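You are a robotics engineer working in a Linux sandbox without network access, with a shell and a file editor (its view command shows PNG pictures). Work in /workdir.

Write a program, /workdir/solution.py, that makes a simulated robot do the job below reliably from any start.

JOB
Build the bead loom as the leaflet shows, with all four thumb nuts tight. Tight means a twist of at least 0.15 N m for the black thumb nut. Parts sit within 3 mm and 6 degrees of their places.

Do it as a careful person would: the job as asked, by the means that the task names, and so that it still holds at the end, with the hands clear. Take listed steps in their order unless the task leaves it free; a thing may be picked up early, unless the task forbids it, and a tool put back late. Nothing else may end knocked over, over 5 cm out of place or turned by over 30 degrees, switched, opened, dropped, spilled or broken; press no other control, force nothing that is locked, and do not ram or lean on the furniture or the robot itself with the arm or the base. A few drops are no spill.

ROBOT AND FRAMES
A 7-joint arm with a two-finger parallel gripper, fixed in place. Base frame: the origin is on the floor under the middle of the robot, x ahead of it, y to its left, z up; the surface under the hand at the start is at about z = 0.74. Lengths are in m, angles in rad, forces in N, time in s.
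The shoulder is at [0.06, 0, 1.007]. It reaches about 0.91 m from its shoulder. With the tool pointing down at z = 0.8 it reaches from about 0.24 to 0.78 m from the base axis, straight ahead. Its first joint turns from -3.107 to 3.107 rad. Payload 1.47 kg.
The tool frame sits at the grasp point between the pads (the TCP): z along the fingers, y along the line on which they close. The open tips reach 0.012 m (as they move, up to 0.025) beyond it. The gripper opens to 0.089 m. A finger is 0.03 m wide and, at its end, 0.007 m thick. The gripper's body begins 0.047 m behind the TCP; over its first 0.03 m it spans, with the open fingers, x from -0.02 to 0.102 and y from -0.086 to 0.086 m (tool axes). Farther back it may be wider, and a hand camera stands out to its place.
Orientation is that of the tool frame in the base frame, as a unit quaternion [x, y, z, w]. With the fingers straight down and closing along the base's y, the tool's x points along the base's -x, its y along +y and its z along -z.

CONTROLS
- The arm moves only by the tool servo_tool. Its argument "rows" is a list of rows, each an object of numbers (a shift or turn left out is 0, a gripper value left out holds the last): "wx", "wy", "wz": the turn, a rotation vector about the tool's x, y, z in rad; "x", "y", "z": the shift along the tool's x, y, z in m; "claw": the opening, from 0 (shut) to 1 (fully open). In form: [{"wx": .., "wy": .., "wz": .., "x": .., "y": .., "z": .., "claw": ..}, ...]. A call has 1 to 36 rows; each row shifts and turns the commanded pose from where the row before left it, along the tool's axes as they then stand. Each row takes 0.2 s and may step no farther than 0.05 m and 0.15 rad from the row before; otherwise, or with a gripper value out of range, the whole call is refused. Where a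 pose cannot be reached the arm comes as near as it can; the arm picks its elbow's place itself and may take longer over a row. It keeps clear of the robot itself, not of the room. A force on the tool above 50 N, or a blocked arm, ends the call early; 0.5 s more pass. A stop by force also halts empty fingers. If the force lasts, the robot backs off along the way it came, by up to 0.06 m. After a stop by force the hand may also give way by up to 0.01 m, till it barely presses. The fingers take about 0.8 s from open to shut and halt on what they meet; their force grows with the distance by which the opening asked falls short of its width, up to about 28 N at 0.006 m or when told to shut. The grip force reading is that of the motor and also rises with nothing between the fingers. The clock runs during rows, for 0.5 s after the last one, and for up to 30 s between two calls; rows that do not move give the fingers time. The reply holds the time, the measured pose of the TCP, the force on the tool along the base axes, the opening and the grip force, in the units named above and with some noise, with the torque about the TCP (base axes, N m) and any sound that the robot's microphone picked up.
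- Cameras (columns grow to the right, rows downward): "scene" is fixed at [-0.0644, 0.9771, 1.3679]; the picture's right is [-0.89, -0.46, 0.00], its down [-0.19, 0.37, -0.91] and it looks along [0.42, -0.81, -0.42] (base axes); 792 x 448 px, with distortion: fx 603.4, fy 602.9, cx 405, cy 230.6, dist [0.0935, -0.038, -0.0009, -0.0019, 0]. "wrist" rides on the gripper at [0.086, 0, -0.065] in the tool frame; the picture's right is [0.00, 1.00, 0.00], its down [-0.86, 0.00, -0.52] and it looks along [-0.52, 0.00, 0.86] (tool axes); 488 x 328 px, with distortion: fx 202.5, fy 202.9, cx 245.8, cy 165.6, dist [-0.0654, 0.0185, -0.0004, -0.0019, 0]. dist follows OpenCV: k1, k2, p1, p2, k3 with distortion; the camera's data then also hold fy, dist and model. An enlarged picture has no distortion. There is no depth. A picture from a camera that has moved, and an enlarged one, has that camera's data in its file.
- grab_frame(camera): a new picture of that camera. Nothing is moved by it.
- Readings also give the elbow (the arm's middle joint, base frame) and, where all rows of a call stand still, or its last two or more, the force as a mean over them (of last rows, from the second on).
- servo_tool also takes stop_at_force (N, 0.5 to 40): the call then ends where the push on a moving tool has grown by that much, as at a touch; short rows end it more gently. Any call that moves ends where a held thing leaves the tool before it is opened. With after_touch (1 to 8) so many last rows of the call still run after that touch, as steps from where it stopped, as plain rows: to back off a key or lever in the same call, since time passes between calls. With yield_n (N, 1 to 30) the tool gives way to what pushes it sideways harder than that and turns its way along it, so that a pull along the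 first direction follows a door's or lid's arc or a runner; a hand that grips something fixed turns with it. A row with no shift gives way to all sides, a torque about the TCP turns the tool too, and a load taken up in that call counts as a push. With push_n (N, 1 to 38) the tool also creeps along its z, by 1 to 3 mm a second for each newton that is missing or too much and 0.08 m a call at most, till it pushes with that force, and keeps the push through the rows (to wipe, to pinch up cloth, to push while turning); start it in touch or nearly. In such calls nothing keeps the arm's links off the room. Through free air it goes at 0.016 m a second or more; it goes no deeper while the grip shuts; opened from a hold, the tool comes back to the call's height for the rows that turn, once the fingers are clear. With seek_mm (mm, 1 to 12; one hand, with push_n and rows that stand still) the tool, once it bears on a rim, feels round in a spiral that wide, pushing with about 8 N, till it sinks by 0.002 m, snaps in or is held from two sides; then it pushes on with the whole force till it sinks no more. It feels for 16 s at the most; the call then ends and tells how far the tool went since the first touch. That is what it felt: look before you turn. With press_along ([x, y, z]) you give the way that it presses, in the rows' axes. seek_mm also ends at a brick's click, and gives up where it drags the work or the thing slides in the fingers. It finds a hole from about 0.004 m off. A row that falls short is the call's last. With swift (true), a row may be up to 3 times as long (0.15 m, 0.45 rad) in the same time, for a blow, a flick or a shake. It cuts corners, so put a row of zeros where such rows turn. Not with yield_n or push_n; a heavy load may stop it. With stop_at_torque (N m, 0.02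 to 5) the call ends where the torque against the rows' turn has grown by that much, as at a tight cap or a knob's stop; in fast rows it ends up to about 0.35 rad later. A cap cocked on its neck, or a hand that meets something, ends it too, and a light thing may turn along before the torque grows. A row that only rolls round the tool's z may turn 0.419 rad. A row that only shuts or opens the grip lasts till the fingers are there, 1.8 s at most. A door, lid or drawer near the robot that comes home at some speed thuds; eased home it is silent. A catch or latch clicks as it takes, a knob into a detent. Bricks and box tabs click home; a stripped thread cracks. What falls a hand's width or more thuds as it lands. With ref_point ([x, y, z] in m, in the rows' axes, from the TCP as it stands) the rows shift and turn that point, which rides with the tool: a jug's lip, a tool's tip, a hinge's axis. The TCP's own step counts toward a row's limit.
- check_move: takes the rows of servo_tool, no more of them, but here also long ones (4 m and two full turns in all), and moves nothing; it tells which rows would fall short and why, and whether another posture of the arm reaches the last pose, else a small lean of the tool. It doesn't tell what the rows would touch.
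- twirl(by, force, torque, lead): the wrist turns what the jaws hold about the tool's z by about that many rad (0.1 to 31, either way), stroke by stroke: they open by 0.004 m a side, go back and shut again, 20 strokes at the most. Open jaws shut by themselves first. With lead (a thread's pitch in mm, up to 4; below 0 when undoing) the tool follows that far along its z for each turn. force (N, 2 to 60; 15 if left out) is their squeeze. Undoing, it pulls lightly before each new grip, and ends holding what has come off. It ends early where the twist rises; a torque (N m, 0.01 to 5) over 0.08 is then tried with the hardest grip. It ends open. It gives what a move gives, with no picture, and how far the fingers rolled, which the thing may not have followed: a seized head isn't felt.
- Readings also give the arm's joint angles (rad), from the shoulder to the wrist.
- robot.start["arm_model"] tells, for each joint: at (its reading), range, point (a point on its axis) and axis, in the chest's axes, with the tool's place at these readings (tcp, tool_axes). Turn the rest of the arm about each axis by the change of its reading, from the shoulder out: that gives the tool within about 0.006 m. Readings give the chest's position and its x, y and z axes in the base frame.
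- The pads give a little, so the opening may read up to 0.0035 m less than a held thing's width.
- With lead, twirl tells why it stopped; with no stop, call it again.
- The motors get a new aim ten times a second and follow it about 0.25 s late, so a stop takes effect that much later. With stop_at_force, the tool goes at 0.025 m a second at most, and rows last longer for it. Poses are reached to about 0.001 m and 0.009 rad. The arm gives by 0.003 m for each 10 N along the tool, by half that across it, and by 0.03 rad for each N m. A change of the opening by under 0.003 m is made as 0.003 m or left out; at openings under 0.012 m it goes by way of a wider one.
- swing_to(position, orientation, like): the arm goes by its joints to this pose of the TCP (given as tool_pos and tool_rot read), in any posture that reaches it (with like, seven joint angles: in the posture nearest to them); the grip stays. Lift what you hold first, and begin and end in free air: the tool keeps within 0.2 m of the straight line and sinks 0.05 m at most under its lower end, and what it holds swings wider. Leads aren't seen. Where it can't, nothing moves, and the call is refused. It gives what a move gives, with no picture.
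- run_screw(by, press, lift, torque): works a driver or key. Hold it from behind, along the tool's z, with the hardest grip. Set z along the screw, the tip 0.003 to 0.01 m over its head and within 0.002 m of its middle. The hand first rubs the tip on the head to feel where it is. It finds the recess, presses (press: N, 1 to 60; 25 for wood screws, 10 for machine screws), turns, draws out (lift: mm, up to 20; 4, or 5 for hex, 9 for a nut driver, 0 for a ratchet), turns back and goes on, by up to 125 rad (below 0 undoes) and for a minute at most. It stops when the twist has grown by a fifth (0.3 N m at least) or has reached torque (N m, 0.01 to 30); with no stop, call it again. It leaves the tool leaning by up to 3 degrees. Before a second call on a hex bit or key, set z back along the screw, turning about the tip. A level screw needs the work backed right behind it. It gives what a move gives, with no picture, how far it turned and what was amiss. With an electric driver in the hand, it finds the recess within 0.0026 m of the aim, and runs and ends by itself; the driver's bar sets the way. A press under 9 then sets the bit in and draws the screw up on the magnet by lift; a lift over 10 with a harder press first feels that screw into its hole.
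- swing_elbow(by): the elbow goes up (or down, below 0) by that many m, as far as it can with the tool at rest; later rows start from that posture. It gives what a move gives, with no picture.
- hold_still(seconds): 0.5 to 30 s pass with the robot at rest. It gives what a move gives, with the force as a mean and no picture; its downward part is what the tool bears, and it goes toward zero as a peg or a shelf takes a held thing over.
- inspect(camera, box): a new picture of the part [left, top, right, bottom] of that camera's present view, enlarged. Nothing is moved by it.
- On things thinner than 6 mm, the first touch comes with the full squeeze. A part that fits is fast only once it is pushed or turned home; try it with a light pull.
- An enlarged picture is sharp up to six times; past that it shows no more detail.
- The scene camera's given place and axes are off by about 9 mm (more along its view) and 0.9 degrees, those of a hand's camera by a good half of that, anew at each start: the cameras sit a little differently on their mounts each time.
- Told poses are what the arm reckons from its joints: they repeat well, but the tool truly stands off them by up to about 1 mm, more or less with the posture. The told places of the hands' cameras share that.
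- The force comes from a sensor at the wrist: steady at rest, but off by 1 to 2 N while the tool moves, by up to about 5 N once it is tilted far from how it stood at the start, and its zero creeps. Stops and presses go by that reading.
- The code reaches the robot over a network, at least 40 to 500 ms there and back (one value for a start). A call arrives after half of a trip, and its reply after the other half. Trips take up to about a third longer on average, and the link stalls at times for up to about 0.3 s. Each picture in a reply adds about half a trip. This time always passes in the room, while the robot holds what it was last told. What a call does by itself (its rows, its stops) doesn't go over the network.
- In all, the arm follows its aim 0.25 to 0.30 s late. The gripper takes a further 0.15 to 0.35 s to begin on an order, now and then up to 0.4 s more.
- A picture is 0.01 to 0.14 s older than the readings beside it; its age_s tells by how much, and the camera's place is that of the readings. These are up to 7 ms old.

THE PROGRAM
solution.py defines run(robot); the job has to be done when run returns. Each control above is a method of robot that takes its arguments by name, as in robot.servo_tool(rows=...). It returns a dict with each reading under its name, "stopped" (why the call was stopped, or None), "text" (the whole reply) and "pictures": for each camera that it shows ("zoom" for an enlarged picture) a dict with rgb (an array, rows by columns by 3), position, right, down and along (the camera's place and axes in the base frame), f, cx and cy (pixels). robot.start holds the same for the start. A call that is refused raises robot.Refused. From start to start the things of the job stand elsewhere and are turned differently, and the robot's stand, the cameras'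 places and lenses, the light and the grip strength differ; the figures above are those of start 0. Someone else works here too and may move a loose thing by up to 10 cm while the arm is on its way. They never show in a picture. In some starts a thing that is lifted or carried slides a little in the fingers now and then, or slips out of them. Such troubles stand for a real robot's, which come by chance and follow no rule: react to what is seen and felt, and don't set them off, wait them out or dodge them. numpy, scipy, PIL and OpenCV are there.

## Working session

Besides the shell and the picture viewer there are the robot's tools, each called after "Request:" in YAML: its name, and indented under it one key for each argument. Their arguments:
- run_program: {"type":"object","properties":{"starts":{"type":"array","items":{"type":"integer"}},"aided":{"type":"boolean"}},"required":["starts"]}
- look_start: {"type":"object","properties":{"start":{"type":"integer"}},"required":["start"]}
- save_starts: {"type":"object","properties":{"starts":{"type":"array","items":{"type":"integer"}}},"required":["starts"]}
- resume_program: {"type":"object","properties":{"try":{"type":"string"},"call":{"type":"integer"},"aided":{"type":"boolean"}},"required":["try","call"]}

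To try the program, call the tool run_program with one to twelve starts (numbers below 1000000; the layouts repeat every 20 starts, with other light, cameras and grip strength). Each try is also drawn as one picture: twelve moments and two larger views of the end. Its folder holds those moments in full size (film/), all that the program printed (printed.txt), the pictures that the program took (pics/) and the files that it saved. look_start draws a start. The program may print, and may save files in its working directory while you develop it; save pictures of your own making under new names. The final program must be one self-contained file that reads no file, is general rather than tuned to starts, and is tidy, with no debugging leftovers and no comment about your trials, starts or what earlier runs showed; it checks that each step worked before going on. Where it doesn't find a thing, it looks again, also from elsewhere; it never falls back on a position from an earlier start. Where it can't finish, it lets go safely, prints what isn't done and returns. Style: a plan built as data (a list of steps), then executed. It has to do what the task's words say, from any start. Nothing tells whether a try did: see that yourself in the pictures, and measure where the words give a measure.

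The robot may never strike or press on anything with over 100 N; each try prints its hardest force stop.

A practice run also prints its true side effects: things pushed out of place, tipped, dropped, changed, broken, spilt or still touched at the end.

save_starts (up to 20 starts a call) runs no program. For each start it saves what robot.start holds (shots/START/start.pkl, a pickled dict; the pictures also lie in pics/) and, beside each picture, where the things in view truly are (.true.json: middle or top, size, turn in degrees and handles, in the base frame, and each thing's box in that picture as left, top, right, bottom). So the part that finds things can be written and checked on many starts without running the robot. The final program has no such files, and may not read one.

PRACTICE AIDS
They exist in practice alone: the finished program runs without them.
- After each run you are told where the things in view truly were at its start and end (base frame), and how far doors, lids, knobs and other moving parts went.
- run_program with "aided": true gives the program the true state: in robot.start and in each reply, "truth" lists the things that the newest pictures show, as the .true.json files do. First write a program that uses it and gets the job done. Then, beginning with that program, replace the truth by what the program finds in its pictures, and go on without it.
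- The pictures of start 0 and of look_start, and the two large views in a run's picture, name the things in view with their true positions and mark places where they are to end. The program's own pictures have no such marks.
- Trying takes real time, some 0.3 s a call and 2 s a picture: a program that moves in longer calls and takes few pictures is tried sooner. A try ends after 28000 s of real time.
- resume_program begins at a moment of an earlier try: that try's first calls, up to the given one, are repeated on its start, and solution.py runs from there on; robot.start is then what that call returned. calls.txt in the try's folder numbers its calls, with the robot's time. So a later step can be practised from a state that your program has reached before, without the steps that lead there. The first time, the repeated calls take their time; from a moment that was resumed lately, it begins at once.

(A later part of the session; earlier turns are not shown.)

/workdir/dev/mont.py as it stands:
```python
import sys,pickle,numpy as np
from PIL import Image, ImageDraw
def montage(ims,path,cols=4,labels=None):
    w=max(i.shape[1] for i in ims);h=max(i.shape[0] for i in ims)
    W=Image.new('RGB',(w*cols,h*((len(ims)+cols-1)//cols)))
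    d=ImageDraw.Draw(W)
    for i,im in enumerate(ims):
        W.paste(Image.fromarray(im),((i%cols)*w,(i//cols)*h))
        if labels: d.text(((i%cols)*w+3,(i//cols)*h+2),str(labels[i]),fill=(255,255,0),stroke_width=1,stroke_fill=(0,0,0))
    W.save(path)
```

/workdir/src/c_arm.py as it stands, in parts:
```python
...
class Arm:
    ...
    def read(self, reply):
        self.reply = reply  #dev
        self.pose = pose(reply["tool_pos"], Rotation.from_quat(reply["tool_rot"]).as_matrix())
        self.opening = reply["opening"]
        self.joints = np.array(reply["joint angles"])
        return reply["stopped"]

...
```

```bash
cd /workdir; head -70 runs/016_start72/log.txt | cut -c1-220; cat dev/mj.py dev/sum.py
```

```text
000 sketch [0.51 0.61 0.51 0.73]
000 calibrated 0.813
000 tray 0.725 0.025 0.586
000 tray 0.679 0.024 0.547
000   adopt reel 0.813 [737.77  25.04 759.75] up [0. 0. 1.] red 0.225
000   adopt thumb nut 0.65 [201.09 456.72 752.42] up [-0. -0.  1.] red 0.0
000   adopt post 0.648 [176.84 552.98 766.79] up [ 0. -0.  1.] red 0.0
000   adopt post 0.634 [655.5  199.04 762.24] up [0. 0. 1.] red 0.0
000   adopt roller 0.604 [243.27 583.43 754.66] up [-1. -0. -0.] red 0.0
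000   adopt thumb nut 0.595 [537.25  88.05 747.44] up [ 0. -0.  1.] red 0.0
000   adopt thumb nut 0.588 [237.13 518.18 752.34] up [ 0. -0.  1.] red 0.0
000   adopt thumb nut 0.586 [629.03 -19.83 752.46] up [ 0. -0.  1.] red 0.0
000   adopt post 0.571 [288.75 370.46 762.02] up [-0. -0.  1.] red 0.0
000   adopt post 0.559 [701.   -30.38 766.93] up [ 0. -0.  1.] red 0.0
000   adopt roller 0.518 [696.22 111.37 755.31] up [-1.  0.  0.] red 0.0
000   adopt pin 0.408 [362.46 561.28 773.69] up [-0. -0.  1.] red 0.0
000   adopt comb 0.389 [757.83 144.9  775.28] up [0. 0. 1.] red 0.0
000   adopt reel 0.352 [277.6  444.71 755.53] up [-0.  0.  1.] red 0.532
000   adopt comb 0.337 [302.08 621.91 775.49] up [ 0. -0.  1.] red 0.0
000   adopt pin 0.315 [813.34  80.81 773.77] up [0. 0. 1.] red 0.0
== comb 1 51.0
011   move True rest 0 0 cost 0.5 0.2 0.0 width 0.008 0.022 0.016
011   seen 0.48 [ 0.24 -0.23 -0.  ] polar [ 0.   -0.   -1.17] joints [ 1.18  0.83  0.03  1.21 -0.02  1.1  -1.16]
012   grip 8.2 error [-0.89  0.09  0.15] [0.1, -0.2, 0.3]
012   held 0.59 [ 3.93  1.2  -0.49] [-1.05  2.58 -0.26] slid 0.80 [ 7.41  1.45 -9.25] [-0.3   2.4   0.29]
012    bed 0.86 [0.06 0.23 0.21] [-0.04 -0.01  0.  ]
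013   held 0.76 [ 0.16  0.56 -0.07] [-0.13 -0.2   0.23] slid 0.81 [-1.11  0.52 -2.95] [-0.19 -2.28  0.33]
013    bed 0.92 [-0.12 -0.07 -0.1 ] [ 0.01  0.02 -0.07]
014   above [ 0.83  0.39 -3.49]
014   way in 17.1 stopped in row 14: the force on the tool changed by as much as was asked; the commanded pose now lies on the row's line, as far along as the tool got [-0.6, -0.8, 1.5]
014   bear 4.0 17.1 [0.0, -0.5, 0.6] True
014   bear 10 17.1 [-0.3, -0.5, 0.6] True
014   seek 15.9 None 127.2
014   bear 3.0 16.2 [0.1, -0.4, 0.6] True
014   held 0.42 [ 2.2   0.64 -0.7 ] [-1.22  1.53  0.2 ] slid 0.78 [-9.24  1.08 10.29] [  0.61 -18.34  -0.28]
014    bed 0.86 [-0.08  0.67  0.13] [-0.03 -0.02  0.06]
015   held 0.79 [-0.3   0.8  -0.01] [-0.16  0.31  0.  ] slid 0.84 [ 1.11  0.73 -5.1 ] [-0.33  0.24  0.2 ]
015    bed 0.86 [-0.15 -0.15  0.07] [ 0.02  0.03 -0.02]
016   above [ 0.69 -0.32 -0.1 ]
016   way in 10.2 None [3.1, 2.8, 9.7]
016   bear 4.0 2.2 [0.5, -0.5, -0.7] True
016   bear 10 1.9 [-0.5, -1.4, 1.1] True
016    bed 0.90 [ 0.17 -0.25  0.08] [0.03 0.01 0.04]
016   seated 0.71 free 0.67 [ 1.1  -3.23  1.02]
== comb 2 149.0
017   move True rest 0 0 cost 0.8 0.1 0.0 width 0.008 0.022 0.016
017   seen 0.35 [ 0.04 -1.33  0.01] polar [-0.    0.    1.09] joints [ 0.24  1.02 -0.01  0.83  0.01  1.29  1.09]
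018   grip 8.2 error [ 0.1   0.02 -0.33] [0.4, -0.2, 0.3]
018   held 0.81 [-1.43 -0.81  0.35] [ 0.16 -0.68 -0.14] slid 0.74 [-10.66   0.61   8.98] [  0.93 -17.59   0.42]
018    bed 0.80 [-0.44 -0.34 -0.18] [ 0.   -0.04 -0.07]
019   held 0.87 [ 0.64  0.13 -0.12] [ 0.05  0.37 -0.07] slid 0.86 [0.48 0.09 1.58] [ 0.05  0.58 -0.19]
019    bed 0.78 [0.27 0.42 0.02] [-0.01 -0.01  0.08]
020   above [ 1.05 -0.08 -0.02]
020   way in 4.0 None [0.0, -1.0, -0.6]
020   bear 4.0 0.7 [0.0, -0.6, -0.8] True
020    bed 0.82 [0.21 0.03 0.05] [-0.02 -0.03  0.04]
020   seated 0.76 free 0.70 [1.79 2.18 3.49]
== post 1 181.5
021   move True rest 0 0 cost 0.4 0.1 0.4 width 0.018 0.032 0.026
021   seen 0.74 [ 0.05  0.38 -0.12] polar [-0.   -0.    1.02] joints [ 0.85  0.07  0.17  2.34 -0.02  0.73  1.04]
022   grip 18.0 error [-0.52  0.05  0.2 ] [0.0, -0.3, 0.2]
022   DROP 9 20
022   MISHAP the post is not in the fingers [0.33 0.38 0.84] 200.1
022   relocate 0.77 [-0.23  0.07 -0.11] [-0.04  0.04 -0.07]
022   suspect post 0.604 [293.35 349.88 756.04] 0.643
025   adopt post 0.643 [293.4  350.08 756.51] up [ 1. -0.  0.] red 0.0
028   move False rest 2 2 cost 0.6 0.0 0.1 width 0.018 0.032 0.026
028   seen 0.81 [-0.13 -0.   -0.03] polar [-0.  0.  0.] joints [ 0.87  0.02  0.11  2.44 -0.01  0.68  0.01]
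029   grip 18.0 error [ 0.6   0.1  -0.49] [-0.2, -0.1, 0.2]
029   held 0.88 [ 0.47 -0.67  2.06] [ 0.48 -1.22 -0.12] slid 0.88 [ 0.22 -0.76  2.45] [ 0.71 -1.06 -0.1 ]
import sys,glob,cv2
sys.path.insert(0,'/workdir/dev')
from mont import montage
d=sys.argv[1];sel=[]
for a in sys.argv[2:]:
    if '-' in a: x,y=map(int,a.split('-'));sel+=range(x,y+1)
    else: sel.append(int(a))
F=[glob.glob(f'{d}/v{i:03d}_*.jpg') for i in sel];F=[f[0] for f in F if f]
montage([cv2.imread(f)[...,::-1].copy() for f in F],'/workdir/pics/c.png',3,labels=[f.split('/')[-1][:-4] for f in F])
import sys,glob,re
for d in sorted(glob.glob(f'/workdir/runs/{sys.argv[1]}_*'),key=lambda d:int(d.split('start')[1])):
    if len(sys.argv)>2 and d.split('start')[1] not in sys.argv[2:]: continue
    L=open(d+'/log.txt').read().split('\n');step='';last=None
    print('####',d.split('/')[-1],open(d+'/printed.txt').read().strip()[-250:].replace('\n',' | ').replace('thumb nut ','nut'))
    out=[]
    for l in L:
        if l.startswith('=='): step=l[3:]
        l=l.replace('stopped in row','row').replace('; the commanded pose is now the measured one','').replace('thumb nut','nut')
        if 'seek' in l: t='seek'+l.split()[2]
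        elif 'MISHAP' in l: t='#'+l[:3]+' '+re.sub(r'\[.*','',l.split('MISHAP')[1]).strip().replace('the ','')[:60]
        elif 'move' in l and 'rest' in l and ' rest 0 0' not in l: t='%s>%s'%(l.split()[4],'seat' if 'True' in l else l.split()[5])
        elif 'suspect' in l: t='s%s'%l.split()[-1][:4]
        elif re.search('STOP',l) and 'left the tool' not in l: t=l[4:90]
        elif re.search('gone|regrip|no viewp|DROP|claim|tug|tangled|doubts|UNFIN',l): t=' '.join(l.split()[1:3 if 'gone' in l or 'doubts' in l else 2])
        elif 'END' in l: t=l[4:14]
        else: continue
        if step!=last: out.append('\n   '+step+':');last=step
        out.append(t+',')
    print(' '.join(out)[1:])
```

```bash
cd /workdir; python dev/mj.py runs/016_start72 12-17; python - <<'E'
import cv2
im=cv2.imread('/workdir/pics/c.png');print(im.shape)
E
grep -A14 "== comb" runs/016_start7[3-7]/log.txt | grep -E "held|way in|bear|seated" | cut -c13-200
```

```text
(654, 1464, 3)
rt73/log.txt-012   held 0.98 [-0.68 -0.36 -0.03] [-0.35 -0.03 -0.01] slid 0.80 [-0.71 -0.18  4.17] [ 0.05 -0.08 -0.27]
rt73/log.txt-013   held 0.91 [-0.65 -0.32  0.22] [ 0.11 -0.69  0.07] slid 0.79 [-0.2   0.33  9.52] [ 0.17  0.69 -1.  ]
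rt73/log.txt-014   way in 4.5 None [-0.5, -1.4, 1.1]
rt73/log.txt-014   bear 4.0 0.2 [0.2, -0.1, 0.5] True
rt73/log.txt-014   seated 0.87 free 0.71 [  1.27 -12.04   0.75]
rt73/log.txt-016   held 1.00 [-0.68 -0.89 -0.64] [0.42 0.94 0.26] slid 1.00 [-0.86 -0.97 -1.81] [0.44 0.96 0.35]
rt73/log.txt-017   held 0.96 [-0.06 -0.39 -0.59] [ 0.11  0.85 -0.08] slid 0.90 [5.21 0.22 0.59] [-0.29  8.31 -0.61]
rt73/log.txt-018   way in 5.6 None [-0.6, -2.2, 2.4]
rt73/log.txt-018   bear 4.0 2.0 [0.6, -0.8, 1.0] True
rt73/log.txt-018   bear 10 1.9 [0.3, -0.9, 0.6] True
rt73/log.txt-018   seated 0.79 free 0.83 [ 2.64 -1.97  5.48]
rt74/log.txt-012   held 0.99 [-1.64 -0.49  0.04] [ 0.25 -0.24  0.07] slid 1.00 [-2.25 -0.23  2.91] [ 0.53  0.36 -0.44]
rt74/log.txt-013   held 0.83 [-0.22  0.34  0.19] [-0.04  0.09 -0.01] slid 0.83 [-1.01  0.1   3.97] [-0.15  0.91  0.34]
rt74/log.txt-014   way in 4.6 None [-0.8, 0.2, -0.7]
rt74/log.txt-014   bear 4.0 -0.2 [-0.2, 0.0, 0.2] True
rt74/log.txt-014   seated 0.75 free 0.77 [2.16 1.07 1.95]
rt74/log.txt-016   STOP stopped in row 7: the held thing left the tool; the commanded pose is now the measured one [0.53 0.22 0.88] [ 0.36  0.25  0.09  1.98 -0.02  0.91  0.95] 0.0 [0.0, 0.
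rt74/log.txt-023   held 0.97 [-0.94  0.12  0.19] [ 0.16 -0.86  0.09] slid 0.97 [-1.4  -0.16  1.99] [ 0.33 -0.51  0.36]
rt74/log.txt-024   held 0.89 [-0.04 -0.15  0.18] [-0.07  0.   -0.02] slid 0.93 [ 1.7  -0.57  6.23] [-0.21  3.69  0.7 ]
rt75/log.txt-012   held 0.99 [-1.01 -0.65 -0.13] [ 0.04 -0.43 -0.01] slid 0.94 [-0.86 -0.57 -1.11] [ 0.05 -0.78 -0.11]
rt75/log.txt-013   held 0.92 [ 0.12  0.08 -0.01] [0.15 0.08 0.  ] slid 0.92 [ 0.11 -0.03  0.  ] [0.24 0.09 0.06]
rt75/log.txt-014   way in 3.7 None [-1.1, 0.0, 0.1]
rt75/log.txt-014   bear 4.0 -0.2 [-0.9, 0.0, 0.5] True
rt75/log.txt-014   seated 0.77 free 0.69 [ 1.13 -3.88  0.49]
rt75/log.txt-016   held 0.96 [ 1.07 -0.15  0.01] [-0.25 -0.41  0.15] slid 0.97 [ 1.14 -0.2  -0.42] [-0.29 -0.56  0.27]
rt75/log.txt-017   held 0.88 [ 2.23  0.21 -0.11] [-0.53  1.3   0.07] slid 0.92 [2.22 0.5  0.43] [-0.86  1.55 -0.07]
rt75/log.txt-018   way in 4.1 None [0.8, -0.6, 0.5]
rt75/log.txt-018   bear 4.0 0.1 [0.3, -0.6, 0.3] True
rt75/log.txt-018   seated 0.86 free 0.84 [ 0.61 -0.69  0.8 ]
rt76/log.txt-012   held 0.93 [-1.29  0.06 -0.09] [ 0.11 -0.56  0.11] slid 0.92 [-1.17 -0.05 -1.13] [ 0.11 -0.95  0.22]
rt76/log.txt-013   held 0.98 [ 0.07 -0.06 -0.07] [-0.02 -0.06  0.14] slid 0.98 [ 0.24 -0.13 -0.88] [-0.09 -0.29  0.28]
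rt76/log.txt-014   way in 5.2 None [0.5, 1.2, 0.7]
rt76/log.txt-014   bear 4.0 0.4 [0.4, 1.1, 0.6] True
rt76/log.txt-014   seated 0.88 free 0.92 [0.07 0.67 1.44]
rt76/log.txt-016   held 0.93 [-1.02 -0.09  0.03] [ 0.09 -0.68 -0.04] slid 0.88 [-1.4   0.04  1.26] [ 0.3  -0.46 -0.26]
rt76/log.txt-017   held 0.91 [ 3.08 -0.66 -0.12] [ 0.47  2.05 -0.28] slid 0.98 [ 3.69 -0.61  0.5 ] [ 0.71  2.81 -0.62]
rt76/log.txt-018   way in 7.2 None [0.2, 2.2, 5.4]
rt76/log.txt-018   bear 4.0 3.5 [0.1, 0.8, -0.2] True
rt76/log.txt-018   bear 10 3.5 [0.5, 0.3, 0.3] True
rt76/log.txt-018   MISHAP the comb may not be seated [ 0.5  -0.27  0.78] 147.8
rt77/log.txt-012   held 0.93 [-0.55  0.4   0.1 ] [ 0.19  0.07 -0.  ] slid 0.96 [-0.9   0.38  1.72] [ 0.3   0.5  -0.09]
rt77/log.txt-013   held 0.82 [ 1.05  0.16 -0.06] [-0.31  0.64  0.08] slid 0.94 [2.41 0.4  5.08] [-1.13  3.82  0.21]
rt77/log.txt-014   way in 3.1 None [-0.5, -0.3, -0.2]
rt77/log.txt-014   bear 4.0 -3.1 [-0.8, -0.2, 0.6] True
rt77/log.txt-014   seated 0.84 free 0.88 [1.59 1.23 1.14]
rt77/log.txt-016   held 0.75 [-0.38  0.4   0.05] [-0.05  0.02  0.13] slid 0.81 [2.35 0.29 6.35] [0.03 4.76 0.29]
rt77/log.txt-017   held 0.86 [0.39 0.24 0.04] [-0.11  0.33 -0.01] slid 0.89 [0.14 0.6  1.53] [-0.15  0.78 -0.5 ]
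rt77/log.txt-018   way in 5.7 None [-0.9, 3.3, 5.1]
rt77/log.txt-018   bear 4.0 5.6 [0.8, 1.2, -0.4] True
rt77/log.txt-018   bear 10 5.2 [-0.2, 0.7, 0.6] True
rt77/log.txt-018   seek 0.7 stopped in row 4: it sank and bears again, or is held from two sides; the commanded pose is now the measured one 151.8
rt77/log.txt-018   bear 3.0 0.6 [-0.1, 0.1, 0.2] True
```

View /workdir/pics/c.png

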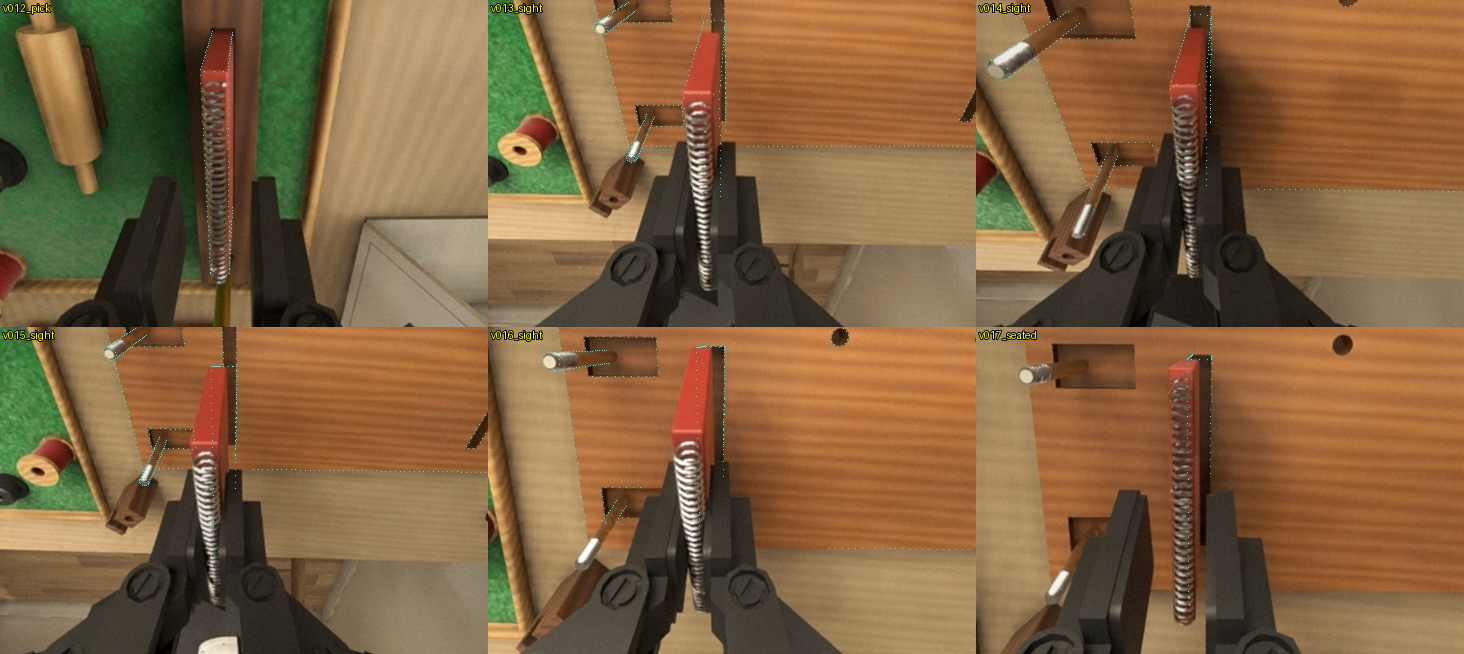

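```bash
cd /workdir; for s in 73 74 75 76 77; do echo "## $s"; grep -B3 -A5 "review doubts" runs/016_start$s/log.txt | grep -E "seated|doubts|suspect|claim|adopt"| cut -c1-160; done; grep -A12 "may not be seated" runs/016_start76/log.txt | cut -c1-170; ls runs/016_start73 | tr '\n' ' '
```

```text
## 73
030   seated 0.76 free 0.90 [0.12 3.28 2.  ]
033   seated 0.71 free 0.88 [0.56 6.72 1.1 ]
036 review doubts comb 1
036   suspect comb 0.308 [479.65 440.84 778.68] 0.329
039   adopt comb 0.329 [479.5  441.01 776.98] up [-0.  0.  1.] red 0.0
042   claim [0.17 0.09 0.17]
042 review doubts comb 2
042   suspect comb 0.307 [633.   326.91 779.69] 0.343
045   adopt comb 0.343 [632.5  327.92 777.12] up [-0.  0.  1.] red 0.0
048   claim [0.66 0.43 0.38]
## 74
044   seated 0.92 free 0.82 [0.87 4.03 2.49]
047   seated 0.54 free 0.76 [0.37 5.64 1.39]
050 review doubts comb 2
050   suspect comb 0.29 [364.14 236.96 782.85] 0.317
053   adopt comb 0.317 [364.35 236.39 777.82] up [-0.  0.  1.] red 0.0
056   claim [0.39 0.8  0.25]
## 75
030   seated 0.93 free 0.92 [0.31 1.01 0.72]
033   seated 0.66 free 0.84 [0.26 6.02 0.96]
036 review doubts comb 2
036   suspect comb 0.324 [ 453.48 -116.05  776.72] 0.367
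039   adopt comb 0.367 [ 453.79 -115.87  777.18] up [-0. -0.  1.] red 0.0
042   claim [0.18 0.51 0.17]
## 76
039   seated 0.85 free 0.87 [0.5  3.8  2.08]
042   seated 0.72 free 0.83 [0.59 6.01 1.32]
045 review doubts comb 2
045   suspect comb 0.33 [ 495.45 -271.32  779.36] 0.361
048   adopt comb 0.361 [ 496.   -271.11  776.65] up [-0.  0.  1.] red 0.0
051   claim [0.93 0.17 0.18]
## 77
018   MISHAP the comb may not be seated [ 0.5  -0.27  0.78] 147.8
018   relocate 0.79 [ 0.17  0.4  -0.24] [ 0.   -0.06 -0.05]
018    bed 0.78 [-0.   -0.24  0.28] [-0.02 -0.01  0.05]
018   suspect comb 0.287 [ 494.71 -270.22  785.98] 0.383
021   adopt comb 0.383 [ 494.16 -270.27  781.79] up [-0.02 -0.12  0.99] red 0.0
024   move True rest 0 0 cost 0.5 0.2 0.0 width 0.008 0.022 0.016
024   seen 0.33 [ 1.71  0.02 -0.03] polar [-0.03  0.11 -0.4 ] joints [-0.53  0.37 -0.01  1.9  -0.03  0.99 -0.37]
025   grip 8.0 error [-0.2  -0.1   0.23] [0.0, -0.4, 0.1]
025   held 0.84 [-2.63  0.06  0.02] [ 0.02 -2.15 -0.07] slid 0.84 [-2.91 -0.15 -0.4 ] [ 0.09 -2.65  0.14]
025    bed 0.81 [-0.14  0.01  0.1 ] [-0.    0.01 -0.02]
026   held 0.86 [ 1.07 -0.65 -0.19] [ 0.47  0.38 -0.01] slid 0.90 [ 0.99 -0.73 -2.77] [ 0.49 -0.76  0.01]
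026    bed 0.85 [ 0.27 -0.13 -0.05] [-0.01  0.02  0.06]
027   above [0.83 0.53 0.34]
calls.txt film film.png log.txt pics printed.txt s00060.pkl s00129.pkl s00171.pkl s00229.pkl solution.py v001_survey.jpg v002_survey.jpg v003_survey.jpg v004_survey.jpg v005_survey.jpg v006_survey.jpg v007_survey.jpg v008_survey.jpg v009_survey.jpg v010_survey.jpg v011_survey.jpg v012_pick.jpg v013_sight.jpg v014_sight.jpg v015_seated.jpg v016_pick.jpg v017_sight.jpg v018_sight.jpg v019_seated.jpg v020_pick.jpg v021_close.jpg v022_close.jpg v023_close.jpg v024_search.jpg v025_search.jpg v026_search.jpg v027_pick.jpg v028_sight.jpg v029_sight.jpg v030_seated.jpg v031_seated.jpg v032_seated.jpg v033_seated.jpg v034_seated.jpg v035_seated.jpg v036_seated.jpg v037_close.jpg v038_close.jpg v039_close.jpg v040_search.jpg v041_search.jpg v042_search.jpg v043_close.jpg v044_close.jpg v045_close.jpg v046_search.jpg v047_search.jpg v048_search.jpg 
```

```bash
cd /workdir; python - <<'E'
import glob,re,numpy as np
for d in sorted(glob.glob('runs/01[456]_*')):
    step='';first=False
    try: L=open(d+'/log.txt').read().split('\n')
    except: continue
    for l in L:
        if l.startswith('=='): step=l[3:]
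        if ' grip ' in l: first=True
        if 'bear' in l: first=False
        if ' held ' in l and first and 'slid' in l:
            m=re.findall(r'-?\d+\.?\d*',l[3:]); m=list(map(float,m))
            if len(m)>=14 and m[7]>m[0]+0.1: print(d[5:],step.ljust(20),l[4:])
E
```

```text
014_start52 pin 2 1119.9         ld 0.00 [ 0.14  0.66 -0.06] [0.01 0.21 0.  ] slid 0.30 [20.19  0.24  8.94] [ 0.23 23.98 -0.02]
014_start53 roller 2 280.9       ld 0.72 [-2.54  0.7  -0.  ] [ 0.   -1.65  0.03] slid 0.88 [-2.23  0.56 -2.65] [ 0.   -5.27  0.23]
014_start53 comb 2 1114.7        ld 0.82 [ 1.07  0.67 -0.53] [-0.01  0.75  0.08] slid 0.93 [ 2.19  0.99 -1.42] [-0.37  4.18 -0.01]
014_start55 roller 1 200.9       ld 0.63 [0.01 1.08 0.13] [ 0.    1.07 -0.01] slid 0.74 [ 0.42  0.95 -2.68] [-0.01 -4.72  0.27]
014_start55 roller 2 230.7       ld 0.63 [-0.06  1.01  0.31] [-0.    0.33  0.08] slid 0.75 [-1.33  0.97 -2.01] [ 0.   -5.29  0.21]
014_start55 comb 2 1085.6        ld 0.71 [ 2.16 -0.06 -0.2 ] [ 0.54  1.02 -0.19] slid 0.82 [-1.15  0.87 -4.34] [ 0.49 -3.7  -1.32]
014_start55 comb 2 1085.6        ld 0.69 [ 0.39  0.03 -0.15] [0.11 0.39 0.02] slid 0.83 [ 0.98 -0.52 -1.72] [0.21 1.28 0.67]
014_start56 roller 2 246.9       ld 0.58 [-1.37 -0.26  0.21] [-0.   -1.54  0.09] slid 0.77 [-3.68 -0.66  3.2 ] [ 0.05 -1.99 -0.18]
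014_start56 comb 1 1065.6        ld 0.37 [ 1.94 -0.57  0.11] [ 0.03  0.12 -0.19] slid 0.72 [-24.96   0.89   0.98] [  1.13 -28.64   1.06]
014_start56 comb 2 1280.8        ld 0.83 [-0.43  0.21  0.11] [-0.38  0.19 -0.22] slid 0.99 [-1.11  0.05  6.11] [-0.64  2.12 -0.4 ]
014_start57 roller 2 241.0       ld 0.58 [ 0.91 -0.16 -0.06] [-0.    0.36 -0.24] slid 0.72 [-0.3   0.11 -2.49] [-0.03 -5.13 -0.81]
014_start58 roller 2 324.6       ld 0.65 [ 1.23 -0.45  0.11] [ 0.   -0.19  0.04] slid 0.76 [ 0.67 -0.14 -2.6 ] [ 0.05 -5.01 -0.35]
014_start58 comb 1 1145.0        ld 0.52 [-3.34  1.91 -1.63] [-0.27 -2.05  0.53] slid 0.80 [ 0.54  2.24 -3.31] [-1.    0.75  1.53]
014_start58 comb 1 1145.0        ld 0.61 [-3.1   0.95  0.23] [-0.13 -0.46 -0.11] slid 0.73 [-2.37  2.44 -3.71] [-1.8  -3.76 -1.35]
014_start58 comb 1 1145.0        ld 0.75 [-0.52 -0.07  0.17] [-0.06 -0.33  0.03] slid 0.98 [-5.88 -0.2  -3.  ] [ 0.09 -3.48  0.09]
014_start59 post 4 366.5         ld 0.69 [ 1.7  -0.09  0.18] [-0.02  2.2   0.02] slid 0.84 [-0.06 -0.1   2.11] [-0.21  7.37  0.13]
015_start61                      ld 0.69 [-0.51  0.68  0.13] [-0.    1.29 -0.08] slid 0.80 [-0.54  0.64 -2.02] [-0.03 -4.9   0.07]
015_start61                      ld 0.65 [-1.68  0.71  0.04] [-0.01 -2.1   0.03] slid 0.85 [-1.74  0.63 -1.85] [-0.03 -5.31  0.14]
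015_start62                      ld 0.64 [0.69 0.84 0.45] [-0.   -0.03 -0.15] slid 0.77 [-0.67  1.   -2.17] [-0.   -6.45 -0.46]
015_start62                      ld 0.67 [0.1  0.83 0.08] [0.   0.78 0.21] slid 0.78 [ 0.1   0.65 -2.04] [ 0.   -4.88  0.49]
015_start63                      ld 0.69 [-0.05  0.28  0.14] [ 0.01 -2.06  0.15] slid 0.79 [-0.23  0.13 -0.74] [ 0.01 -4.12  0.47]
015_start63                      ld 0.61 [ 0.73 -0.66  0.14] [-0.   -1.68  0.14] slid 0.72 [ 0.61 -0.9  -1.8 ] [ 0.04 -5.2   0.54]
015_start64                      ld 0.46 [-0.53 -0.1   0.47] [-0.01 -2.18 -0.13] slid 0.72 [-2.33 -0.69  1.96] [ 0.03 -4.89  0.51]
015_start64                      ld 0.60 [ 0.55 -0.02  0.04] [ 0.   -0.03  0.1 ] slid 0.74 [-0.58  0.14 -2.83] [-0.   -6.08 -0.25]
015_start65                      ld 0.65 [2.87 0.4  0.25] [ 0.07  2.98 -0.  ] slid 0.81 [-3.47  0.71  6.05] [-0.26  3.42  0.25]
015_start65                      ld 0.66 [-1.26  0.9   0.22] [ 0.   -1.76 -0.17] slid 0.77 [-2.28  1.06  0.27] [-0.01 -3.93 -0.48]
015_start65                      ld 0.67 [-1.28  0.44  0.25] [ 0.   -1.91 -0.1 ] slid 0.79 [-1.3   0.71 -1.73] [ 0.03 -5.05 -0.45]
015_start66                      ld 0.68 [ 0.12  0.32 -0.03] [-0.  -0.2 -0.1] slid 0.81 [-0.65  0.21 -2.42] [-0.25 -5.02 -0.  ]
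015_start66                      ld 0.57 [-2.12 -0.32  0.19] [ 0.   -1.32  0.01] slid 0.72 [-1.79  0.56 -3.29] [ 0.18 -5.56 -1.1 ]
016_start72 comb 1 51.0            held 0.59 [ 3.93  1.2  -0.49] [-1.05  2.58 -0.26] slid 0.80 [ 7.41  1.45 -9.25] [-0.3   2.4   0.29]
016_start74 post 1 220.9           held 0.45 [-1.27 -0.74  0.2 ] [ 0.01 -0.34 -0.02] slid 0.98 [ 2.2  -0.72  5.83] [0.03 0.63 0.06]
016_start76 post 1 205.9           held 0.76 [ 3.2   0.5  -0.27] [-0.28  3.41  0.01] slid 0.99 [-0.48  0.2   0.73] [ 0.29  0.42 -0.43]
016_start77 comb 1 51.0            held 0.82 [ 1.05  0.16 -0.06] [-0.31  0.64  0.08] slid 0.94 [2.41 0.4  5.08] [-1.13  3.82  0.21]
016_start77 post 1 156.1           held 0.61 [1.83 0.47 0.38] [ 0.07  2.76 -0.02] slid 0.79 [0.28 0.59 4.95] [-0.41  8.07  0.14]
016_start77 post 1 156.1           held 0.75 [ 0.63  0.19 -0.07] [ 0.    0.37 -0.04] slid 0.97 [-1.66  0.02  1.13] [ 0.57 -7.29 -0.18]
```

```bash
cd /workdir; for s in 53 55 57 58; do grep -A16 "== roller" runs/014_start$s/log.txt | grep -E "==|held|bear|seated|seek" | cut -c1-170; done | head -60
```

```text
== roller 1 242.1
  held 0.74 [-0.93  0.3   0.09] [-0.01 -2.05  0.11] slid 0.84 [-0.87  0.19 -1.78] [-0.05 -4.98  0.29]
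  held 0.86 [-0.12  0.26 -0.1 ] [ 0.    0.07 -0.05] slid 0.83 [ 0.03  0.27 -0.62] [-0.   -0.33 -0.05]
  bear 4.0 20.0 [0.1, -0.3, 0.4] True
  bear 5 5.8 [0.6, -0.1, 0.2] True
  seated 0.83 free 0.89 [ 1.29 -0.76  0.8 ]
== roller 2 280.9
  held 0.72 [-2.54  0.7  -0.  ] [ 0.   -1.65  0.03] slid 0.88 [-2.23  0.56 -2.65] [ 0.   -5.27  0.23]
  held 0.80 [ 0.06 -0.4  -0.04] [ 0.    0.07 -0.06] slid 0.80 [ 0.08 -0.35 -0.12] [ 0.01 -0.03 -0.13]
  bear 4.0 6.8 [0.3, 0.2, 0.4] True
  bear 5 6.7 [0.1, 0.1, 1.1] True
  seated 0.81 free 0.78 [ 0.97 -0.13  0.23]
== thumb nut 1 314.2
== roller 1 200.9
  held 0.63 [0.01 1.08 0.13] [ 0.    1.07 -0.01] slid 0.74 [ 0.42  0.95 -2.68] [-0.01 -4.72  0.27]
  held 0.73 [0.08 0.14 0.02] [-0.    0.12  0.03] slid 0.73 [0.08 0.11 0.1 ] [-0.01  0.28  0.08]
  bear 4.0 6.1 [-0.4, 0.2, -0.3] True
  bear 5 5.3 [-0.4, 0.3, 0.3] True
  seated 0.73 free 0.74 [ 0.8  -0.91  0.25]
== roller 2 230.7
  held 0.63 [-0.06  1.01  0.31] [-0.    0.33  0.08] slid 0.75 [-1.33  0.97 -2.01] [ 0.   -5.29  0.21]
  held 0.72 [-0.37 -0.09  0.08] [ 0.01 -0.1  -0.11] slid 0.74 [-0.46 -0.04 -0.08] [ 0.03 -0.61 -0.18]
  bear 4.0 6.9 [-0.8, 0.8, 1.1] True
  bear 5 6.3 [-0.5, 0.7, -0.1] True
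  seated 0.74 free 0.77 [2.41 1.26 0.77]
== thumb nut 1 258.2
== roller 1 211.3
  held 0.59 [ 0.58 -0.24 -0.15] [ 0.    0.09 -0.03] slid 0.66 [-0.32 -0.16 -2.88] [ 0.02 -5.18 -0.18]
  held 0.61 [0.24 0.03 0.07] [-0.   -0.09  0.01] slid 0.62 [-0.2  -0.26  0.82] [ 0.01 -0.03  0.38]
  bear 4.0 7.4 [-0.1, -0.1, 0.6] True
  bear 5 2.3 [0.2, 0.0, 0.7] True
  seated 0.70 free 0.68 [1.49 1.22 2.33]
== roller 2 241.0
  held 0.58 [ 0.91 -0.16 -0.06] [-0.    0.36 -0.24] slid 0.72 [-0.3   0.11 -2.49] [-0.03 -5.13 -0.81]
  held 0.71 [ 0.03 -0.15  0.09] [-0.02 -0.41  0.13] slid 0.73 [-0.21 -0.29  0.54] [ 0.14 -0.38  0.32]
  bear 4.0 19.8 [0.1, 0.0, -0.3] True
  bear 5 5.4 [-0.1, -0.1, 0.2] True
  seated 0.61 free 0.68 [2.03 1.33 0.72]
== thumb nut 1 281.9
== roller 1 279.1
  held 0.71 [-1.47 -0.28 -0.06] [0.   0.63 0.05] slid 0.77 [-1.41 -0.24 -2.06] [ 0.01 -4.94 -0.01]
  held 0.75 [ 0.17 -0.05  0.03] [-0.   -0.09  0.04] slid 0.79 [-0.1  -0.07  0.84] [-0.04  0.5   0.08]
  bear 4.0 20.9 [-0.3, -0.2, 0.0] True
  bear 5 20.5 [-0.3, 0.2, 0.0] True
  seek 2.2 None 318.2
  bear 3.0 2.1 [-0.1, 0.4, 0.4] True
  bear 5 2.1 [-0.1, 0.0, 0.5] True
  seated 0.74 free 0.76 [1.32 1.38 0.84]
== roller 2 324.6
  held 0.65 [ 1.23 -0.45  0.11] [ 0.   -0.19  0.04] slid 0.76 [ 0.67 -0.14 -2.6 ] [ 0.05 -5.01 -0.35]
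  held 0.75 [-0.36  0.14 -0.06] [-0.    0.31  0.01] slid 0.75 [-0.32  0.13 -0.09] [-0.    0.4   0.02]
  bear 4.0 5.9 [-0.1, 0.0, 0.3] True
  bear 5 5.5 [-0.2, -0.2, 0.0] True
  seated 0.86 free 0.81 [1.93 1.42 1.03]
== thumb nut 1 355.3
```

```bash
cd /workdir; grep -n -A6 "== roller\|roller 1" runs/015_start61/log.txt | head -30 | cut -c1-200; ls runs/015_start61 | head -40 | tr '\n' ' '; ls runs/015_start61/pics | head -50 | tr '\n' ' '; cat dev/lib.py | head -60
```

```text
calls.txt drop06.pkl drop07.pkl drop08.pkl drop09.pkl drop10.pkl drop11.pkl drop13.pkl drop14.pkl drop15.pkl film film.png log.txt pics printed.txt solution.py v001_survey.jpg v002_survey.jpg v003_survey.jpg v004_survey.jpg v005_survey.jpg v006_survey.jpg v007_survey.jpg v008_survey.jpg v009_survey.jpg v010_survey.jpg v011_pick.jpg v012_sight.jpg v013_sight.jpg v014_seated.jpg v015_pick.jpg v016_sight.jpg v017_sight.jpg v018_seated.jpg v019_pick.jpg v020_sight.jpg v021_sight.jpg v022_seated.jpg v023_pick.jpg v024_sight.jpg 000_scene.json 000_scene.png 000_wrist.json 000_wrist.png 001_zoom.json 001_zoom.png 008_zoom.json 008_zoom.png 010_zoom.json 010_zoom.png 012_zoom.json 012_zoom.png 016_zoom.json 016_zoom.png 018_zoom.json 018_zoom.png 022_zoom.json 022_zoom.png 024_zoom.json 024_zoom.png 028_zoom.json 028_zoom.png 030_zoom.json 030_zoom.png 033_zoom.json 033_zoom.png 037_zoom.json 037_zoom.png 045_zoom.json 045_zoom.png 047_zoom.json 047_zoom.png 058_zoom.json 058_zoom.png 062_zoom.json 062_zoom.png 071_zoom.json 071_zoom.png 073_zoom.json 073_zoom.png 080_zoom.json 080_zoom.png 085_zoom.json 085_zoom.png 092_zoom.json 092_zoom.png 094_zoom.json 094_zoom.png 102_zoom.json 102_zoom.png import sys,pickle,glob,time,os
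sys.path.insert(0,'/workdir/dev')
from mont import montage
for _f in os.environ.get('SRC','a_geometry b_shapes b_vision b_things c_arm d_plan').split(): exec(compile(open(f'/workdir/src/{_f}.py').read(),_f,'exec'))
np.set_printoptions(precision=3,suppress=True,linewidth=170)
def overlay(v,bodies,sc=1,others=()):
    im=cv2.resize(v.rgb,None,fx=sc,fy=sc,interpolation=cv2.INTER_CUBIC)
    for b in bodies:
        P,n=v.outline(b.shape,b.pose);P=P[v.shows(P,[o for o in others if o is not b])]
        for u in v.project(P):
            x,y=np.round((u+.5)*sc-.5).astype(int); im[y,x]=(0,255,255)
            if sc>1: im[y:y+2,x:x+2]=(0,255,255)
    return im
def truth_body(t):
    n=t['name'];x,y,z=t['centre'];a=np.radians(t['yaw']);f=t['foot_top_z'][0]
    if n=='warp roller': return Thing(ROLLER,flat(x,y,.7555,a+np.pi/2)@pose(turn=(0,np.pi/2,0)))
    s={'loom bed':BED,'loom post':POST,'red warp comb':COMB,'reel pin':PIN,'red thread reel':REEL,'white thread reel':REEL,'black thumb nut':NUT}[n]
    return Thing(s,flat(x,y,f,a))
SETS=sorted(glob.glob('/workdir/runs/00[89]*/log.pkl'))
def undist(pic):
    K=np.array([[pic['f'],0,pic['cx']],[0,pic['fy'],pic['cy']],[0,0,1]]); K2=K.copy(); K2[1,1]=pic['f']
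    return dict(pic,rgb=cv2.undistort(pic['rgb'],K,np.array(pic['dist']),None,K2))
```

```bash
cd /workdir; sed -n 1,200p runs/015_start61/log.txt | grep -B4 -A6 "slid 0.80\|slid 0.85" | cut -c1-200 | head -40; python - <<'E'
import cv2,glob
F=sorted(glob.glob('/workdir/runs/015_start61/v0*_sight.jpg'))
print(F[8:12])
import numpy as np
ims=[cv2.resize(cv2.imread(f),None,fx=1.6,fy=1.6,interpolation=cv2.INTER_CUBIC) for f in F[8:12]]
cv2.imwrite('/workdir/pics/c.png',np.vstack([np.hstack(ims[:2]),np.hstack(ims[2:])]))
E
```

```text
   bed 0.72 [0.11 0.06 0.09] [-0.05  0.04  0.03]
  seated 0.86 free 0.87 [ 0.99 -0.74  0.24]
  seen 0.68 [-0.68  0.77  0.05] polar [ 0.   -0.   -0.98] joints [ 1.41  0.53 -0.04  1.67  0.03  0.94 -0.99]
  grip 20.7 error [-0.75 -0.61  0.54] [0.0, 0.3, -0.2]
  held 0.69 [-0.51  0.68  0.13] [-0.    1.29 -0.08] slid 0.80 [-0.54  0.64 -2.02] [-0.03 -4.9   0.07]
   bed 0.92 [-0.01  0.16 -0.07] [-0.01  0.01 -0.04]
  held 0.80 [-0.01  0.44 -0.03] [-0.   -0.02  0.01] slid 0.80 [-0.    0.43 -0.1 ] [-0.01 -0.13  0.03]
   bed 0.94 [ 0.14 -0.05  0.04] [-0.   -0.01 -0.05]
  above [-0.59  0.51 -0.3 ]
  bear 4.0 20.9 [-0.2, -0.3, 0.3] True
  bear 5 21.3 [-0.2, -0.9, 0.6] True
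  seek -0.4 None 251.9
  bear 3.0 -0.3 [-0.2, -0.3, 0.6] True
   bed 0.86 [ 0.47 -1.76 -0.05] [-0.02 -0.03 -0.  ]
  seated 0.77 free 0.79 [ 1.78 -0.06  0.78]
  seen 0.63 [-0.19 -0.03  0.04] polar [ 0.   -0.    0.87] joints [ 0.2   0.46 -0.01  1.78  0.01  0.9   0.86]
  grip 20.7 error [-0.09 -0.21 -0.41] [-0.1, -0.2, -0.2]
  held 0.65 [-1.68  0.71  0.04] [-0.01 -2.1   0.03] slid 0.85 [-1.74  0.63 -1.85] [-0.03 -5.31  0.14]
   bed 0.88 [ 0.19  0.58 -0.04] [-0.05 -0.02  0.09]
  held 0.73 [-0.04 -0.16 -0.01] [-0.    0.15  0.01] slid 0.73 [-0.04 -0.15  0.06] [0.   0.26 0.  ]
   bed 0.90 [-0.07 -0.34  0.01] [-0.02 -0.02  0.02]
  above [-0.14  0.18  0.5 ]
  bear 4.0 6.8 [-0.4, -0.3, 0.1] True
  bear 5 1.8 [-0.2, -0.1, 0.0] True
['/workdir/runs/015_start61/v028_sight.jpg', '/workdir/runs/015_start61/v029_sight.jpg', '/workdir/runs/015_start61/v032_sight.jpg', '/workdir/runs/015_start61/v033_sight.jpg']
```

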